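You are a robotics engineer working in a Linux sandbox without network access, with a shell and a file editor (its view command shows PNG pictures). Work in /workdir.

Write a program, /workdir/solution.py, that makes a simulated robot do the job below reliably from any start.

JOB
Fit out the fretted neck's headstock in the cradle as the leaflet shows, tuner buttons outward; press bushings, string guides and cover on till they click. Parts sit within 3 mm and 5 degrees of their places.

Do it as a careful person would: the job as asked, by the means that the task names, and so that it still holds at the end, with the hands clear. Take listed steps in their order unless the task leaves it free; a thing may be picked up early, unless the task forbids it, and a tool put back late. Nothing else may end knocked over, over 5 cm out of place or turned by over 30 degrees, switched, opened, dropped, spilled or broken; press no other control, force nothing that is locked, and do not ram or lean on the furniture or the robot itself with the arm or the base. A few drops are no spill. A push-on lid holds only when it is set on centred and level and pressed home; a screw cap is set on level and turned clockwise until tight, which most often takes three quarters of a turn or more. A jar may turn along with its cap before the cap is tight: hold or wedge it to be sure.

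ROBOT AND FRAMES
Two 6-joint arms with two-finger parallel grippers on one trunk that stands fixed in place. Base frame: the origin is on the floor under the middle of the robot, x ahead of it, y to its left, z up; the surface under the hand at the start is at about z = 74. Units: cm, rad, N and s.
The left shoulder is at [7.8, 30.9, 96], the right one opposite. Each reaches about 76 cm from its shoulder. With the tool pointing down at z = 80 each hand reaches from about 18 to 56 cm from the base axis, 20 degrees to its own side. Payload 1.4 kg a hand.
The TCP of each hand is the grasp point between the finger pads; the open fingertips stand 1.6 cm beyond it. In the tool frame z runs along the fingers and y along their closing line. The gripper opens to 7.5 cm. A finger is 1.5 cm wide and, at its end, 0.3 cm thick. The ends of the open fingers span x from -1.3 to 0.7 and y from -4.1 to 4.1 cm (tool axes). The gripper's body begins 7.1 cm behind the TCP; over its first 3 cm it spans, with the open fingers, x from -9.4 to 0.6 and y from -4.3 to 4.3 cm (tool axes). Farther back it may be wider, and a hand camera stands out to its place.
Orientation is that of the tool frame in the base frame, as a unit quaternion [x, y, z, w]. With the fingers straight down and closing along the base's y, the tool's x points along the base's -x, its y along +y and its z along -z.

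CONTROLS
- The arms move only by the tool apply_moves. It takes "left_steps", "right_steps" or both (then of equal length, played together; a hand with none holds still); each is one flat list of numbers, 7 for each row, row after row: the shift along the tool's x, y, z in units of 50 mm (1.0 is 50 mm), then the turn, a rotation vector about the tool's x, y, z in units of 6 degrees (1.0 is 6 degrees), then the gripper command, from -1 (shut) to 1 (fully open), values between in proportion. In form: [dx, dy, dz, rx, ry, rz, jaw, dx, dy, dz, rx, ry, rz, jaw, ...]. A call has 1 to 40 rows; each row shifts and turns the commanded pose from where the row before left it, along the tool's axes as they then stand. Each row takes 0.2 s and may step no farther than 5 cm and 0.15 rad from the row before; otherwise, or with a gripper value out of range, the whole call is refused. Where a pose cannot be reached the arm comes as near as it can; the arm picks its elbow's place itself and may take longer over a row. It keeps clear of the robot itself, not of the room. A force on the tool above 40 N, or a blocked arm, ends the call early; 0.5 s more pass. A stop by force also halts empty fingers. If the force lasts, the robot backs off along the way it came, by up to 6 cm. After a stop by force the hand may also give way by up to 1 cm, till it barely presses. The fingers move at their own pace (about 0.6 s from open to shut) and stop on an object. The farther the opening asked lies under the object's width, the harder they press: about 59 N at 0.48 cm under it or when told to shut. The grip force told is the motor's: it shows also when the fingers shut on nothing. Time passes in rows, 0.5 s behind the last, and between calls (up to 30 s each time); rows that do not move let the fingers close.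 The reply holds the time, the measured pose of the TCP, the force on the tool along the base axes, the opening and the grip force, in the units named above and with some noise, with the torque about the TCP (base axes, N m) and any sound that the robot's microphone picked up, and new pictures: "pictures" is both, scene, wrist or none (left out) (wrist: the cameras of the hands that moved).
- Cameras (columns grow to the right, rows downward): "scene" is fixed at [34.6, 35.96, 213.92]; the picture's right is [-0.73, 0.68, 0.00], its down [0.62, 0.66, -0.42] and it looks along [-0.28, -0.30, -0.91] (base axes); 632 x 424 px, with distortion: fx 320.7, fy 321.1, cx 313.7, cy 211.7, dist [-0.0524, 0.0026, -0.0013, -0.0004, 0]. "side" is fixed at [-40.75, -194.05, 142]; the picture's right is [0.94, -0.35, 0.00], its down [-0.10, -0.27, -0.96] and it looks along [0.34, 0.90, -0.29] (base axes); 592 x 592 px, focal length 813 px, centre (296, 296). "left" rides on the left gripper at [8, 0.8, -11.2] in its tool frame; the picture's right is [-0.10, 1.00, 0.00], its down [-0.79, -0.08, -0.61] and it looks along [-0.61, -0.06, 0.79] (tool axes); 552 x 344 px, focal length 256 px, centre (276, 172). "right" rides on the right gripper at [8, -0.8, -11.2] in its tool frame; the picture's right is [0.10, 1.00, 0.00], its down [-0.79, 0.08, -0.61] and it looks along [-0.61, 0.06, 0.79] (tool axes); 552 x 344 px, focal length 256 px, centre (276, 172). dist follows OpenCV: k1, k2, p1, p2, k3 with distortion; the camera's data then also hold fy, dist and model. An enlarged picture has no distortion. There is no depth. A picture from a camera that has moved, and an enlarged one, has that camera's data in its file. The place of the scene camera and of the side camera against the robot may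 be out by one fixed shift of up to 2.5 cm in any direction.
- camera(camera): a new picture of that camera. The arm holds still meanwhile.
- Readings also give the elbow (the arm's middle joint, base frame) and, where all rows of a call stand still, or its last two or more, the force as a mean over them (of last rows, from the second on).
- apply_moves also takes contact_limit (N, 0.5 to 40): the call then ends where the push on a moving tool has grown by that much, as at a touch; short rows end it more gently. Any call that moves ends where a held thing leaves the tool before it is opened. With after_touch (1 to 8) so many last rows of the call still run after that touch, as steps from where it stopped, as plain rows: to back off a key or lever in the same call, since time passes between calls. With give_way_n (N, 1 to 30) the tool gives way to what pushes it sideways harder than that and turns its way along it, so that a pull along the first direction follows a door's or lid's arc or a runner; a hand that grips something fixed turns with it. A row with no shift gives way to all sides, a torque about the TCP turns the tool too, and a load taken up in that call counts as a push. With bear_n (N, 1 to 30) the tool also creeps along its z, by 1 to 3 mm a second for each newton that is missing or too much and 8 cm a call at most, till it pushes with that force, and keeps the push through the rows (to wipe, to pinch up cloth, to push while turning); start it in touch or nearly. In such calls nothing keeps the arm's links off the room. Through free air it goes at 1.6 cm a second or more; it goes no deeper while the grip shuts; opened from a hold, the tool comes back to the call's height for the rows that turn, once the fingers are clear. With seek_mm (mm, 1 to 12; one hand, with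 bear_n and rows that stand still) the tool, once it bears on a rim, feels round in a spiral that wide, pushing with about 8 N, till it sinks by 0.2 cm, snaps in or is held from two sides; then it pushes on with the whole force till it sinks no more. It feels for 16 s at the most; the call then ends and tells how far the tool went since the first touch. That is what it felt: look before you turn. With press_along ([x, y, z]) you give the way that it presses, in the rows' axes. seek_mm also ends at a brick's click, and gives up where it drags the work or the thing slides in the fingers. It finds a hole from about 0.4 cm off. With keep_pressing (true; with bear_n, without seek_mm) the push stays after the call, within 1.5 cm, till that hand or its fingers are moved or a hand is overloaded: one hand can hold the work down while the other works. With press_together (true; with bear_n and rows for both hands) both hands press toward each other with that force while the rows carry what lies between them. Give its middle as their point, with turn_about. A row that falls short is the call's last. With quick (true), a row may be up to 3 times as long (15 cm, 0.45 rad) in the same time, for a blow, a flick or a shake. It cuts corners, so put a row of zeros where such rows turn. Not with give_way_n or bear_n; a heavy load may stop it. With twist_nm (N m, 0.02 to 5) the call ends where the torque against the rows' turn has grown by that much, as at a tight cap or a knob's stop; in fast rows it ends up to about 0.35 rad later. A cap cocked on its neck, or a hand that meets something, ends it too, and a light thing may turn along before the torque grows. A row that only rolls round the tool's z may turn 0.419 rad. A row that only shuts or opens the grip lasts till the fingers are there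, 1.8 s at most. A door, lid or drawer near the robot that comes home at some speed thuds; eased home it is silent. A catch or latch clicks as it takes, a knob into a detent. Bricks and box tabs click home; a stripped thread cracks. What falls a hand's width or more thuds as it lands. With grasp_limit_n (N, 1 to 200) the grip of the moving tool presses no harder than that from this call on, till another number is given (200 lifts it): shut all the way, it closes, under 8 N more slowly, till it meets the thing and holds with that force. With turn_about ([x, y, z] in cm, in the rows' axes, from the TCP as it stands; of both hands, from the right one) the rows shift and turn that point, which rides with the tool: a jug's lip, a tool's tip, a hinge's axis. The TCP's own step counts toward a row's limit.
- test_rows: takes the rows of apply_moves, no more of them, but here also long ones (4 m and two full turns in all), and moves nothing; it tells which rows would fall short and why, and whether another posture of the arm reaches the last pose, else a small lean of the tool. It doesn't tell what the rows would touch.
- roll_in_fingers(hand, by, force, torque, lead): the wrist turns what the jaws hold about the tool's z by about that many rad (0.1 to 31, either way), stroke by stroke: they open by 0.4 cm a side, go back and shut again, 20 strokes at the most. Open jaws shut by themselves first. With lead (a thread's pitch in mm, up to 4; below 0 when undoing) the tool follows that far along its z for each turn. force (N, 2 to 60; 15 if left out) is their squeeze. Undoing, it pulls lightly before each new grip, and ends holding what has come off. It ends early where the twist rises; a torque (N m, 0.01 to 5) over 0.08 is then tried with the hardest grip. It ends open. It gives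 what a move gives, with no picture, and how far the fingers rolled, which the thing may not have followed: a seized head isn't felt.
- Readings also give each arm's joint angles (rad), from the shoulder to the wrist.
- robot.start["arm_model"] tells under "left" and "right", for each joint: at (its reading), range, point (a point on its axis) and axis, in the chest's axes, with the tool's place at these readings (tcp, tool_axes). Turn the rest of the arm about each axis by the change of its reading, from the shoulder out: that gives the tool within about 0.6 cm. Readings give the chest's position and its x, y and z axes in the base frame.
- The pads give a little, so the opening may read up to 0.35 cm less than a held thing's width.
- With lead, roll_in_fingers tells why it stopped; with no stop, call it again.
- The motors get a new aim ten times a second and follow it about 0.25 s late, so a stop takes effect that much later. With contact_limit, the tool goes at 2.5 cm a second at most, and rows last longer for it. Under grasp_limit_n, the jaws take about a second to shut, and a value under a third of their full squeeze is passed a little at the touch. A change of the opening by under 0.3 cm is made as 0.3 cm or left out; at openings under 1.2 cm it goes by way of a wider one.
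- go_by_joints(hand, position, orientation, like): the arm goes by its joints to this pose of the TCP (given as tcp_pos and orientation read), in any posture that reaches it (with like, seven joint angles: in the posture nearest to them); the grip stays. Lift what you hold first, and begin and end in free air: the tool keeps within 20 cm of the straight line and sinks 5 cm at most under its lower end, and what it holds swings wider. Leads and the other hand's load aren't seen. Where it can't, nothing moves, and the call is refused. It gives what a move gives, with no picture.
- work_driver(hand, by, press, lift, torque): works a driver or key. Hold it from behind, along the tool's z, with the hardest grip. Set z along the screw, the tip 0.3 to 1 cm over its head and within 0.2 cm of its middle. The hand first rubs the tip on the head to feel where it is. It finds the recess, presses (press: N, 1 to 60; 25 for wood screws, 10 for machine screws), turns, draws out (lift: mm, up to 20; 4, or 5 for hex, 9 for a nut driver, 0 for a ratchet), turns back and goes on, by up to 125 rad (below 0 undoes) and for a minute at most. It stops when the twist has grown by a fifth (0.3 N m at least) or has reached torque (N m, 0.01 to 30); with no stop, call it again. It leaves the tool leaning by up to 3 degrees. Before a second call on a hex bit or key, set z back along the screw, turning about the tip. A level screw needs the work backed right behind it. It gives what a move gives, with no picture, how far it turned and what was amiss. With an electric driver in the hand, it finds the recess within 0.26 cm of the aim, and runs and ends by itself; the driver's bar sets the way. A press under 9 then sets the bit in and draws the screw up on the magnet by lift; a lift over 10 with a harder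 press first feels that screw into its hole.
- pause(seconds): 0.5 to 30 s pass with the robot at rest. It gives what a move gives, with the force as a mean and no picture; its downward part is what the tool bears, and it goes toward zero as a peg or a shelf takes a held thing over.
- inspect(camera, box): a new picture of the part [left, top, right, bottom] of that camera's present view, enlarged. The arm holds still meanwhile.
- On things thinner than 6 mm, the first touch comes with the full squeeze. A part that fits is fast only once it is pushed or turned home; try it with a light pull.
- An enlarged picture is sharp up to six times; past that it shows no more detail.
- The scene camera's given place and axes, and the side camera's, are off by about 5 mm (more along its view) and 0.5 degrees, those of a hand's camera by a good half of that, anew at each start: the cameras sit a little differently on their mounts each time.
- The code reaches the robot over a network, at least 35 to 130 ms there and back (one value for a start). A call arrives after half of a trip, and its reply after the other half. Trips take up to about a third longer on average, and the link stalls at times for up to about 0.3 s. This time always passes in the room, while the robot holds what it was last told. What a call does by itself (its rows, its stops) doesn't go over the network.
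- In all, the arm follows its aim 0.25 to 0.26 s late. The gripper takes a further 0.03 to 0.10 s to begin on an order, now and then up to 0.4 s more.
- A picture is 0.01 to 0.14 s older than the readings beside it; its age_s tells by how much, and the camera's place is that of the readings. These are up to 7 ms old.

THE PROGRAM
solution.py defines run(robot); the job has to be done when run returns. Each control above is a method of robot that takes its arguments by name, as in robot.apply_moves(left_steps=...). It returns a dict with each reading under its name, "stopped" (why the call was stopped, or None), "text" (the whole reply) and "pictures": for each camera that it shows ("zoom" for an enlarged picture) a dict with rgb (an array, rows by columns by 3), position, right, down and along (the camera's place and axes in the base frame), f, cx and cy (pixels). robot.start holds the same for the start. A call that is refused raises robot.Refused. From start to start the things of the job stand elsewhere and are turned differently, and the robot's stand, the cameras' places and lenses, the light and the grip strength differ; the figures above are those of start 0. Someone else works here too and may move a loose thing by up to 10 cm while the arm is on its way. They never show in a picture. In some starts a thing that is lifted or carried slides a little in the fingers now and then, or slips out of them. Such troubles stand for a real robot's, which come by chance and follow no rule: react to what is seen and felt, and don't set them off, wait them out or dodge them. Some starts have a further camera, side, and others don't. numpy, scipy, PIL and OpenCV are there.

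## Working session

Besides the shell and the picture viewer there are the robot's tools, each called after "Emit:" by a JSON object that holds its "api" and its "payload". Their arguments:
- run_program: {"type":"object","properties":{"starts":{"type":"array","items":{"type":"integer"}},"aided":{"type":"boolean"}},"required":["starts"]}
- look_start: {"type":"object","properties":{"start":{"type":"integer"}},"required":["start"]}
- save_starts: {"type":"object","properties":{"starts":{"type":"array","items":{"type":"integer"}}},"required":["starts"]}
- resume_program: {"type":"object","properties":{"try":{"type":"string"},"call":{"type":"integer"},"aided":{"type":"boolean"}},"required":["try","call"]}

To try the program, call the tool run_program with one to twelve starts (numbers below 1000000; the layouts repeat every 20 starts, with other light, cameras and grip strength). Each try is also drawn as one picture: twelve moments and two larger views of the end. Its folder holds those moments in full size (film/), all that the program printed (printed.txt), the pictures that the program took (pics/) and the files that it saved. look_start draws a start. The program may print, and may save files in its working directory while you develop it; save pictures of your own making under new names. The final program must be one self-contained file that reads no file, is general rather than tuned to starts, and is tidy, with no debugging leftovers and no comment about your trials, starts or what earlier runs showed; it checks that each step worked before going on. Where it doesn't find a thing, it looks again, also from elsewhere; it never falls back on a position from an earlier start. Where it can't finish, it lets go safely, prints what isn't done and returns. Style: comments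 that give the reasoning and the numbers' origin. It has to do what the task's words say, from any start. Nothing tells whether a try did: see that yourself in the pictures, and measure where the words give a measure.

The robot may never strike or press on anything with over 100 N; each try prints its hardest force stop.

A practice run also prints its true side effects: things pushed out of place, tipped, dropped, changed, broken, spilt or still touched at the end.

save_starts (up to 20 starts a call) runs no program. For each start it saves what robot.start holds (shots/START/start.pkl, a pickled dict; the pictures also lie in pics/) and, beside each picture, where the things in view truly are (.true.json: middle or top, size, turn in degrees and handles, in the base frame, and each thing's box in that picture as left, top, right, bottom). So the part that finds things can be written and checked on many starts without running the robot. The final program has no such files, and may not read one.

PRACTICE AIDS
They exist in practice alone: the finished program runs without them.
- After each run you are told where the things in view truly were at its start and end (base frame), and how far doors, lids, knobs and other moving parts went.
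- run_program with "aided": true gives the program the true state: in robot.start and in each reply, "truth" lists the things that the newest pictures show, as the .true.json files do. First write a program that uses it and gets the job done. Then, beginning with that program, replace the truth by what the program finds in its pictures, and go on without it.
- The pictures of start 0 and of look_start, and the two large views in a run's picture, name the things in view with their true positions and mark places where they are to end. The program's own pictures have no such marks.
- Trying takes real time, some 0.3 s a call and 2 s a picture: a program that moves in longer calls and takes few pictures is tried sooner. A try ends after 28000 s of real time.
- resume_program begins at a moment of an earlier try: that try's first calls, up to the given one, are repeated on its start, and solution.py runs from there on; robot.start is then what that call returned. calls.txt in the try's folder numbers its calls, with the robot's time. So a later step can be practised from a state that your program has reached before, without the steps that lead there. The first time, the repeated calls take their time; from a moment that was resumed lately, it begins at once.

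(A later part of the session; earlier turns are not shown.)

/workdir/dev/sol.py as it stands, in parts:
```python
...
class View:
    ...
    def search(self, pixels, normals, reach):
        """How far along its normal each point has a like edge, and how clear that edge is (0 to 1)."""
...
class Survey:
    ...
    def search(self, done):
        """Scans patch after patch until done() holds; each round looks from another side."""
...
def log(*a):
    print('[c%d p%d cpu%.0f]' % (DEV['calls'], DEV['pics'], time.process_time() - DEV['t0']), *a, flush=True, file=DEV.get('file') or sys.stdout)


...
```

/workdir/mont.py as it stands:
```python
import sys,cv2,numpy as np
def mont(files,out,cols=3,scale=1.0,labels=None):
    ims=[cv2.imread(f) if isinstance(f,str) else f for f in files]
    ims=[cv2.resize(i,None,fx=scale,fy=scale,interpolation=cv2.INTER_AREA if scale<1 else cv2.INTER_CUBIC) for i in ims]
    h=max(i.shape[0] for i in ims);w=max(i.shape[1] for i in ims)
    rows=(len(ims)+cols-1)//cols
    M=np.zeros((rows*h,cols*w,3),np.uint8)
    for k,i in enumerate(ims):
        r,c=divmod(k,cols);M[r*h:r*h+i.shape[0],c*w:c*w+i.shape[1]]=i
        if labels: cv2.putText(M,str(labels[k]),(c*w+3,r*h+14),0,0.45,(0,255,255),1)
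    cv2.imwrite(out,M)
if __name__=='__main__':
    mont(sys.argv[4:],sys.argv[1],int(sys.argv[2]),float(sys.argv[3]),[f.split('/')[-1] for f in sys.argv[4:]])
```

```bash
cd /workdir && cat > dev/pl.sh <<'EOF'
#!/bin/bash
# pl.sh folder p1 p2 [exclude]: log lines between two picture numbers
awk -v a=$2 -v b=$3 '{match($0,/ p[0-9]+ /); c=substr($0,RSTART+2,RLENGTH-3)+0; if (c>=a && c<=b) print}' /workdir/runs/$1/log.txt | grep -v "TEXT taken\|TEXT stops\|CHECKPOINT\|${4:-creep}" | sed 's/ sd \[[^]]*\]//; s/ cpu[0-9]*//; s/  */ /g; s/machine head/MH/g; s/\[ /[/g; s/string guide/G/g; s/tuner bushing/B/; s/ turn 0.0//; s/^\[c\([0-9]*\) p\([0-9]*\)\]/\1 p\2/' | cut -c1-150
EOF
chmod +x dev/pl.sh; dev/pl.sh 022_start104 318 328; echo; dev/pl.sh 022_start104 428 449; echo; dev/pl.sh 022_start106 536 541;  echo; dev/pl.sh 022_start107 595 600
```

```text
903 p318 observe xy [0.319 -0.071] h 2.480 tilt 0.5 TRUTH B [60.6, 1.7, 80.8] yaw -131.0 tilt 1
907 p320 observe xy [0.339 -0.131] h 2.744 tilt 0.6 TRUTH B [60.6, 1.6, 81.1] yaw -131.0 tilt 1
910 p320 push 2.0 0 [0. 20.7 0. 0. -0. 0. ] got [0.2 28.7 -32.8 7.7 -0.2 0.1] tcp [0.166 -0.109 -0.641] in 2
912 p322 failed bushing right s0.61 n62 z9.1
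912 p322 observe xy [0.536 -0.253] h 2.330 tilt 0.6 TRUTH B [60.9, 1.4, 80.9] yaw -131.0 tilt 1
914 p322 push 2.0 0.008 [0. 6.9 0. 0. -0. 0. ] got [0.2 22.5 -34.7 9.5 0.2 0.2] tcp [0.216 -0.138 -0.226] in 2
916 p324 failed bushing right s0.11 n71 z6.6
916 p324 observe xy [0.8 -0.402] h 2.174 tilt 0.4 TRUTH B [61.2, 1.3, 80.7] yaw -131.0 tilt 1
919 p324 push 2.0 0.016 [0. 1.5 0. 0. -0. 0. ] got [-0.2 24. -58.3 23.2 0.6 -0.1] tcp [0.452 -0.22 0.51 ] in 3
921 p326 observe xy [1.154 -0.598] h 2.652 tilt 0.8 TRUTH B [61.4, 1.1, 81.0] yaw -131.0 tilt 2
922 p326 move left [61.99 1.18 83.32] lean36 miss [-0.02 0.01 -0.37] in 1
924 p326 move left [60.87 1.78 82.33] lean35 miss [0.06 0.02 0.04] in 2
926 p328 observe xy [0.079 -0.083] h 2.310 tilt 0.3 TRUTH B [60.4, 1.6, 80.7] yaw -131.0 tilt 1

1276 p428 confirm [62.58 14.07 74.59] in tool [1.07 -0.03 2.51] TRUTH G [62.1, 14.0, 74.6] yaw -19.0 tilt 90
1277 p428 move left [62.12 14.23 75.91] lean35 miss [-0.08 0.05 -0.02] in 1
1278 p429 confirm [62.59 14.06 74.57] in tool [0.27 -0.02 1.43] TRUTH G [62.1, 14.0, 74.6] yaw -19.0 tilt 90
1279 p429 grip left 0.00 -> 1.04
1280 p429 move left [62.04 14.26 77.44] lean35 miss [-0.63 0.21 -0.96] in 1
1281 p430 held [0.32 0. 1.41] tilt 86.4
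1286 p431 held [0.32 0. 1.4 ] tilt 68.9
1287 p431 move left [40.47 4.34 76.42] lean16 miss [0.1 -0.01 0.02] in 1
1289 p431 push 0.5 0 [0.1 13.9 4.3 -18. 0. 0.1] got [-0.5 8.7 4.8 -15.8 0.3 -1.3] tcp [0.049 0.019 -0.428] in 2
1289 p431 let go
1290 p431 grip left 1.84 -> 1.85
1291 p431 move left [40.61 4.36 78.45] lean16 miss [-0.18 0.13 -0.11] in 1
1291 p431 PLAN G [40.7 4.3 74.6] right cost 3.8 hold 0 yaw -200 pitch -35 open 2.2 seat [-1.9 -1.2 0.6]
1292 p431 grip right 2.20 -> 2.16
1297 p432 confirm [40.61 4.51 74.62] in tool [-2.3 -0.07 4.54] TRUTH G [40.2, 4.2, 74.5] yaw -32.0 tilt 69
1298 p432 move right [39.99 4.74 77.23] lean35 miss [-0.08 0.02 -0.05] in 1
1299 p433 confirm [40.61 4.51 74.63] in tool [-0.62 -0.06 2.43] TRUTH G [40.2, 4.2, 74.5] yaw -32.0 tilt 69
1300 p433 move right [39.99 4.73 75.84] lean35 miss [-0.16 -0.07 -0.04] in 1
1301 p434 confirm [40.57 4.52 74.63] in tool [0.1 -0.14 1.34] TRUTH G [40.2, 4.2, 74.5] yaw -32.0 tilt 69
1310 p435 confirm [40.55 4.56 74.63] in tool [-0.08 -0.08 1.27] TRUTH G [40.2, 4.2, 74.5] yaw -32.0 tilt 69
1316 p436 confirm [40.54 4.56 74.64] in tool [-0.02 -0.04 1.3 ] TRUTH G [40.2, 4.2, 74.5] yaw -32.0 tilt 69
1318 p436 grip right 0.00 -> 1.04
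1319 p436 move right [39.91 4.76 77.36] lean36 miss [-0.02 0. 0.11] in 1
1320 p437 held [-0.17 0. 1.35] tilt 67.1
1320 p437 SETBACK the G cannot be set down as it is held
1320 p437 RECOVER None
1323 p437 move right [39.87 4.79 80.47] lean36 miss [0.09 0.11 0.14] in 1
1323 p437 SETBACK the G cannot be set down as it is held
1326 p437 move right [39.81 4.49 75.97] lean36 miss [-0.15 -0.09 -0.17] in 1
1326 p437 let go
1327 p437 grip right 1.84 -> 1.85
1328 p437 move right [39.66 4.42 78.3 ] lean36 miss [0.01 0.02 0.09] in 1
1331 p438 follow_up block [60.21 20.92 74. ]
1331 p438 REVIEW G
1341 p440 failed G left s0.44 n55 z6.2
1341 p440 sound G [-1.9 -1.2] 0.34 xy [0.029 -0.009] h 0.544 tilt 0.6 TRUTH B [60.3, -2.1, 78.3] yaw -128.0 tilt 0
1341 p440 seats DDDDDDDDDDDDDwD--
1344 p441 PRESS G
1345 p441 grip right 0.30 -> 0.29
1349 p441 watch from [33.2 15.9 98.1] worker eye [50.2 -9.5 86.8] [59.64 -0.37 82.87] lean35
1350 p442 failed G left s0.14 n103 z1.6
1351 p443 failed G right s0.12 n127 z1.0
1352 p443 move right [59.59 -0.3 81.93] lean35 miss [-0.1 -0.07 -0.06] in 1
1354 p445 failed neck right s0.74 n190 z6.4
1354 p445 failed G right s0.13 n124 z0.8
1360 p447 failed G right s0.15 n127 z0.9
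1362 p447 push 1.0 0 [0. 15.3 0. -0. 0. -0. ] got [0.3 20.6 1.1 -1.6 -0.1 0.5] tcp [-0.247 -0.123 -1.231] in 2
1366 p447 push 2.0 0 [-0. -2.4 -5.3 7.7 -0. -0. ] got [-0.9 -1.6 -5.5 5.2 -1.2 -0. ] tcp [0.077 -0.038 0.237] in 4
1367 p447 bear 14 got [1.1 10.8 17.4 7. 4.3 -0.6] tcp [-0.629 -0.384 -1.288] in 1 F [-11.1, -5.0, 2.5] clicks 2
1368 p447 bear 20 got [0.5 -4.8 12. -7.3 0.4 -0.5] tcp [-0.061 -0.02 -0.056] in 1 F [0.0, 0.7, 9.5] clicks 2
1369 p447 STOPPED stopped in row 7 (right hand): the arm was blocked (hand on something outside); the commanded pose is now the measured one
1369 p447 HALT the right arm: stopped in row 7 (right hand): the arm was blocked (hand on something outside); the commanded pose is now the measured o
1371 p447 move right [58.79 -0.72 83.1 ] lean33 miss [-0.22 -0.14 -1.06] in 1
1371 p447 pressed right False
1373 p449 failed G left s0.10 n63 z2.4
1373 p449 sound G [-1.9 -1.2] 0.23 xy [-0.241 0.25 ] h 0.492 tilt 2.6 TRUTH B [60.3, 1.7, 78.3] yaw -127.0 tilt 0
1373 p449 SETBACK the G is not in its seat [59.859 -0.019 77.674]
1373 p449 RECOVER [59.859 -0.019 77.674]
1376 p449 move right [58.48 -0.92 84.94] lean32 miss [-0.08 -0.04 0.1 ] in 1

1811 p536 sound G [-1.9 1.2] 0.56 xy [0.017 -0.031] h 0.043 tilt 0.4 TRUTH G [46.6, -5.2, 78.6] yaw -166.0 tilt 0
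1811 p536 CHECK G done
1811 p536 REVIEW G
1811 p536 seats DDDDDDDDDDDDDDD--
1811 p536 PLAN cover [47.4 15.7 76.2] left cost 3.2 hold 0 yaw -74 pitch 35 open 2.9 seat [-5.3 0. 0.7]
1812 p536 grip left 2.90 -> 2.95
1815 p537 confirm [47.37 15.76 76.19] in tool [2.71 0.01 4.52] TRUTH truss rod cover [47.4, 16.0, 76.1] yaw 106.0 tilt 13
1816 p537 move left [47.25 16.18 78.7 ] lean35 miss [0.02 -0.07 0.02] in 1
1817 p538 confirm [47.38 15.75 76.19] in tool [1.13 0. 2.29] TRUTH truss rod cover [47.4, 16.0, 76.1] yaw 106.0 tilt 13
1818 p538 move left [47.26 16.17 77.64] lean35 miss [0.02 0.09 -0.04] in 1
1819 p539 confirm [47.37 15.74 76.18] in tool [0.43 -0.03 1.45] TRUTH truss rod cover [47.4, 16.0, 76.1] yaw 106.0 tilt 13
1820 p539 grip left 0.00 -> 1.81
1821 p539 move left [47.27 16.22 79.12] lean35 miss [0.11 -0.14 0.1 ] in 1
1822 p540 failed cover left s0.33 n107 z2.6
1822 p540 held [0.36 -0.06 0.98] tilt 9.9
1822 p540 SETBACK the cover cannot be set down as it is held
1822 p540 RECOVER None
1824 p540 move left [47.39 16.05 82.22] lean35 miss [0.12 -0.05 0.24] in 1
1829 p541 failed cover left s0.30 n111 z1.9
1829 p541 held [0.44 -0.08 1.11] tilt 9.6
1831 p541 move left [27.95 -13.94 76.42] lean35 miss [-0.02 -0.06 0.01] in 2
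1835 p541 push 0.5 0 [0.1 15.5 2.1 -17.6 0.1 0.1] got [1.3 5. 4.8 -19.4 -0. 0.3] tcp [0.016 -0.16 -0.163] in 4
1835 p541 let go
1836 p541 grip left 2.61 -> 2.60
1837 p541 move left [28.19 -13.96 78.76] lean36 miss [0.02 -0.12 0.04] in 1

1860 p595 confirm [41.81 13.27 76.17] in tool [1.06 0.05 2.36] TRUTH slotted bone nut [49.4, 7.2, 76.0] yaw -124.0 tilt 0
1861 p595 move left [41.9 13.62 77.66] lean30 miss [-0.07 0.1 -0.14] in 1
1862 p596 confirm [41.82 13.26 76.16] in tool [0.31 0.08 1.38] TRUTH slotted bone nut [49.4, 7.2, 76.0] yaw -124.0 tilt 0
1868 p597 confirm [41.8 13.29 76.18] in tool [0.39 0.02 1.4 ] TRUTH slotted bone nut [49.4, 7.2, 76.0] yaw -124.0 tilt 0
1870 p598 confirm [41.79 13.31 76.19] in tool [0.42 0.01 1.42] TRUTH slotted bone nut [49.4, 7.2, 76.0] yaw -124.0 tilt 0
1871 p598 grip left 0.00 -> 1.80
1872 p598 move left [41.88 13.65 79.13] lean30 miss [-0.36 0.15 -0.62] in 1
1873 p599 failed cover left s0.34 n98 z2.7
1873 p599 failed cover left s0.26 n90 z3.6
1873 p599 held [0.18 -0.04 0.93] tilt 24.8
1873 p599 SETBACK the cover cannot be set down as it is held
1873 p599 RECOVER None
1875 p599 move left [41.51 13.79 81.51] lean30 miss [-0.34 0.13 -0.64] in 1
1880 p600 held [0.25 -0.03 0.87] tilt 0.4
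1884 p600 move left [22.36 -7.04 76.17] lean7 miss [-0.23 0.01 0.4 ] in 4
1889 p600 push 0.5 0 [0.3 20.6 7.5 -28.1 0. 0.3] got [0.6 -1.9 1.9 -3.3 -2.3 0.5] tcp [-0.01 -0.063 0.011] in 5
1889 p600 let go
1890 p600 grip left 2.60 -> 2.61
1891 p600 move left [22.31 -7.05 79.23] lean7 miss [-0.24 0.35 -0.53] in 1
```

```bash
cd /workdir/dev && cat > slips.py <<'EOF'
import re,glob,sys
Z={'machine head':77.9,'tuner bushing':78.3,'string guide':78.6,'slotted bone nut':79.6,'truss rod cover':78.4,'fretted neck':78.4}
N={'machine head':'machine head','bushing':'tuner bushing','string guide':'string guide','nut':'slotted bone nut','cover':'truss rod cover','neck':'fretted neck'}
for f in sorted(glob.glob('/workdir/runs/02[%s]_start*/log.txt'%sys.argv[1])):
    kind=None; first=True; out=[]; held=None
    for l in open(f):
        m=re.search(r'INSERT ([a-z ]+) \[',l)
        if m: kind=N[m.group(1)]; first=True; flagged=False; ph=held
        m=re.search(r' held (\[.*\]) tilt',l)
        if m: held=m.group(1)
        m=re.search(r'p(\d+) cpu.*observe xy .* h ([-\d.]+) tilt ([\d.]+).*TRUTH ([a-z ]+) \[([^\]]*)\] yaw ([-\d.]+) tilt (\d+)',l)
        if m and m.group(4)==kind and not flagged:
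            z=float(m.group(5).split(',')[2]); h=float(m.group(2)); d=z-Z[kind]-h
            if abs(z-Z[kind])<0.11 and h>0.5 and kind!='fretted neck': continue   # a seated neighbour
            if abs(d)>0.3 or abs(int(m.group(7))-float(m.group(3)))>4:
                flagged=True; out.append('p%s %s h %.2f dz %.2f tilt %s/%s%s'%(m.group(1),kind.split()[-1],h,d,m.group(3),m.group(7),' first' if first else ''))
            first=False
    print(f.split('/')[-2],'; '.join(out))
EOF
python3 slips.py 12
```

```text
021_start10 p186 neck h 4.11 dz -0.31 tilt 0.6/1 first
021_start11 p189 neck h 4.24 dz -0.44 tilt 1.4/1 first; p430 guide h 0.87 dz 0.03 tilt 0.8/5
021_start12 p251 neck h 0.72 dz -0.32 tilt 0.1/0
021_start13 p182 head h 1.22 dz -0.32 tilt 0.6/1
021_start14 p234 neck h 4.50 dz -0.30 tilt 0.4/1 first
021_start16 
021_start8 p252 neck h 3.21 dz -0.31 tilt 0.4/1; p279 neck h 3.18 dz -0.38 tilt 0.5/1; p311 neck h 3.91 dz -0.41 tilt 0.6/1 first
021_start9 
022_start100 p194 neck h 3.26 dz 0.44 tilt 1.8/2 first
022_start101 
022_start102 p164 neck h 3.20 dz -0.30 tilt 0.5/1; p195 neck h 0.52 dz -0.32 tilt 0.2/1
022_start103 p212 neck h 0.43 dz -0.34 tilt 0.3/0
022_start104 
022_start105 p161 neck h 3.96 dz -0.36 tilt 1.0/1 first
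022_start106 p146 head h 2.07 dz -0.77 tilt 5.5/10 first; p234 neck h 2.50 dz 1.00 tilt 2.8/3 first
022_start107 p487 guide h 1.13 dz -0.13 tilt 1.1/10
022_start113 
022_start115 
022_start117 p179 neck h 4.17 dz -0.47 tilt 0.9/1 first
022_start118 p176 neck h 3.15 dz -0.35 tilt 0.5/1; p201 neck h 3.95 dz -0.35 tilt 0.3/1 first
```

```bash
cd /workdir && dev/pl.sh 022_start107 474 512 "creep\|confirm" | head -70; echo;  dev/pl.sh 022_start106 228 246 "creep\|confirm"
```

```text
1434 p475 observe xy [-0.071 0.015] h 1.172 tilt 2.2 TRUTH G [41.5, -10.0, 79.6] yaw 135.0 tilt 5
1439 p477 observe xy [0.175 0.124] h 1.231 tilt 4.0 TRUTH G [41.7, -9.9, 79.6] yaw 136.0 tilt 5
1444 p479 observe xy [0.161 0.198] h 1.223 tilt 3.3 TRUTH G [41.7, -9.8, 79.6] yaw 136.0 tilt 5
1449 p479 push 2.0 0 [0. 20.1 0. -0. 0. -0. ] got [1.5 9.4 -0.3 2.8 4.1 -0.4] tcp [-0.1 -0.108 -0.266] in 5
1451 p481 observe xy [0.078 0.04 ] h 0.959 tilt 5.0 TRUTH G [41.6, -10.0, 79.4] yaw 136.0 tilt 5
1457 p481 push 2.0 0.008 [0. 11.5 0. -0. -0. -0. ] got [3.9 5.2 -0.9 3.4 10.7 0.4] tcp [-0.046 0.004 -0.028] in 6
1459 p483 observe xy [0.063 0.057] h 0.984 tilt 4.8 TRUTH G [41.6, -10.0, 79.4] yaw 136.0 tilt 4
1465 p483 push 2.0 0.016 [0. 12.7 0. -0. -0. -0. ] got [2.2 6.4 -4.8 6.6 6.4 -0.1] tcp [-0.02 0.005 -0.048] in 6
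1467 p485 observe xy [0.088 -0.016] h 0.987 tilt 7.0 TRUTH G [41.7, -10.0, 79.4] yaw 136.0 tilt 3
1468 p485 move right [40.11 -8.64 81.48] lean35 miss [-0.06 -0.07 -0.08] in 1
1470 p485 move right [40.13 -8.87 81.06] lean28 miss [-0.15 0.08 0.05] in 2
1472 p487 observe xy [-0.221 0.204] h 1.134 tilt 1.1 TRUTH G [41.4, -9.8, 79.6] yaw 136.0 tilt 10
1480 p489 observe xy [0.247 0.105] h 1.520 tilt 3.5 TRUTH G [41.8, -9.9, 79.9] yaw 136.0 tilt 9
1490 p491 observe xy [0.176 0.2 ] h 1.466 tilt 3.3 TRUTH G [41.7, -9.8, 79.8] yaw 136.0 tilt 9
1494 p493 observe xy [0.203 0.249] h 1.481 tilt 3.0 TRUTH G [41.8, -9.8, 79.9] yaw 136.0 tilt 9
1498 p493 push 2.0 0 [0. 27.1 0. -0. 0. -0. ] got [0.1 19.3 -7.7 8.9 1.9 -0.9] tcp [-0.096 -0.151 -0.513] in 4
1500 p495 observe xy [0.058 0.073] h 1.001 tilt 3.7 TRUTH G [41.6, -9.9, 79.4] yaw 136.0 tilt 8
1506 p495 push 2.0 0.008 [0. 13.7 0. -0. 0. -0. ] got [4. 9.4 -9.9 11.9 8.8 0.1] tcp [-0.014 0.045 -0.027] in 6
1508 p497 observe xy [0.066 0.052] h 1.015 tilt 4.8 TRUTH G [41.6, -9.9, 79.4] yaw 136.0 tilt 8
1514 p497 push 2.0 0.016 [0. 13.5 0. -0. -0. -0. ] got [4.3 9.9 -7.8 8.1 14.3 0.7] tcp [0.022 0.012 -0.038] in 6
1516 p499 observe xy [0.077 0.04 ] h 0.999 tilt 5.9 TRUTH G [41.7, -9.9, 79.4] yaw 137.0 tilt 7
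1517 p499 move right [40.14 -8.65 81.55] lean31 miss [-0.06 -0.02 -0.17] in 1
1519 p499 watch from [23.9 29.3 86.6] worker eye [41. -9.9 95.2] [40.08 -8.67 81.38] lean31
1521 p501 observe xy [0.015 0. ] h 1.526 tilt 6.4 TRUTH G [41.6, -10.0, 79.9] yaw 137.0 tilt 6
1523 p501 move right [40.15 -8.9 81.09] lean25 miss [0. 0.11 0.05] in 2
1525 p503 observe xy [-0.072 0.174] h 1.130 tilt 0.3 TRUTH G [41.5, -9.8, 79.5] yaw 136.0 tilt 13
1535 p505 observe xy [0.194 0.157] h 1.331 tilt 1.0 TRUTH G [41.8, -9.9, 79.7] yaw 136.0 tilt 12
1538 p507 observe xy [0.163 0.203] h 1.338 tilt 0.4 TRUTH G [41.8, -9.8, 79.7] yaw 136.0 tilt 12
1543 p507 push 2.0 0 [0. 23.2 0. -0. 0. -0. ] got [2. 13.4 -3.8 3.3 4.6 0.6] tcp [-0.063 -0.09 -0.357] in 5
1545 p509 observe xy [0.063 0.077] h 0.982 tilt 0.6 TRUTH G [41.7, -10.0, 79.4] yaw 136.0 tilt 12
1551 p509 push 2.0 0.008 [0. 13.3 0. -0. 0. -0. ] got [2. 6.8 -5.8 5.7 10. -0.7] tcp [0.064 -0.019 -0.018] in 6
1553 p511 observe xy [0.079 0.052] h 0.948 tilt 1.3 TRUTH G [41.7, -10.0, 79.4] yaw 136.0 tilt 11
1559 p511 push 2.0 0.016 [0. 11.8 0. -0. -0. -0. ] got [2.8 5.9 -7.3 8.7 5.6 0.1] tcp [0.019 0.026 0.01 ] in 6

714 p231 grip right 0.00 -> 4.75
715 p231 move right [31.79 -43.01 77.77] lean29 miss [-0.12 -0.04 -0.39] in 1
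716 p232 held [-0.17 0. 0.14] tilt 0.4
716 p232 INSERT neck [0. 0. 3.1]
722 p232 watch from [33. 9. 96.2] worker eye [48. -31.3 96.5] [47.43 -29.53 82.89] lean28
724 p234 failed neck left s0.18 n489 z8.9
724 p234 observe xy [0.041 -0.089] h 2.501 tilt 2.8 TRUTH fretted neck [47.8, -27.6, 81.9] yaw -90.0 tilt 3
728 p234 move right [47.41 -29.59 82.4 ] lean26 miss [0.16 0.18 -0.14] in 4
730 p236 observe xy [0.115 0.214] h 3.044 tilt 0.6 TRUTH fretted neck [47.9, -27.3, 81.3] yaw -90.0 tilt 0
735 p238 observe xy [0.1 0.227] h 2.760 tilt 0.9 turn 0.2 TRUTH fretted neck [47.9, -27.3, 80.9] yaw -90.0 tilt 1
738 p240 observe xy [0.043 0.206] h 2.778 tilt 1.3 turn 0.1 TRUTH fretted neck [47.8, -27.3, 80.9] yaw -90.0 tilt 1
748 p242 observe xy [0.152 0.18 ] h 2.809 tilt 2.0 turn 0.1 TRUTH fretted neck [48.0, -27.4, 81.0] yaw -90.0 tilt 2
753 p244 observe xy [0.086 0.114] h 2.569 tilt 2.2 TRUTH fretted neck [47.9, -27.4, 80.7] yaw -90.0 tilt 2
759 p244 push 2.0 0 [0. 6.8 0. -0. 0. 0. ] got [0.4 4.9 19.7 -33.5 0.1 0. ] tcp [-0.03 0.01 -0.675] in 4
761 p246 observe xy [-0.045 0.061] h 2.066 tilt 3.4 TRUTH fretted neck [47.7, -27.5, 80.2] yaw -90.0 tilt 3
765 p246 push 4.0 0.0 [-4.9 61.5 -79.1 73.3 -8.7 -6.4] got [-4.5 62.5 -61.4 51. -24.5 -11.1] tcp [-0.026 0.151 -1.359] in 4
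```

```bash
cd /workdir && ls runs/022_start107/ov | sed -n '480,484p'; cat dev/fv.py; python3 mont.py v/a.png 2 1.0 runs/022_start107/ov/{480,481,508,509}.jpg
```

```text
480.jpg
481.jpg
482.jpg
483.jpg
484.jpg
import sys; sys.path.insert(0,'/workdir/dev')
from data import *
out=[]
for f in sys.argv[1:]:
    d=load(f); S=d['scene']; v=View(d['picture']); v.arm=d['arm']; img=canvas(v,2); back=inv(v.arm.camera)
    for a in S.arms:
        for sh,T in a.fingers():
            for s in sh.solids:
                h=cv2.convexHull(((v.project(apply(back@T,s.corners))+.5)*2).astype(np.int32))
                if apply(back@T,s.corners)[:,2].min()>1: cv2.polylines(img,[h],True,(0,255,0),1)
        if a.held: draw(img,v,a.held.shape,back@a.held.pose,S.screens(v,a.held))
    out.append(img)
while len(out)%2: out.append(out[0]*0)
cv2.imwrite('/workdir/v/a.png',np.vstack([np.hstack(out[i:i+2]) for i in range(0,len(out),2)])[...,::-1])
```

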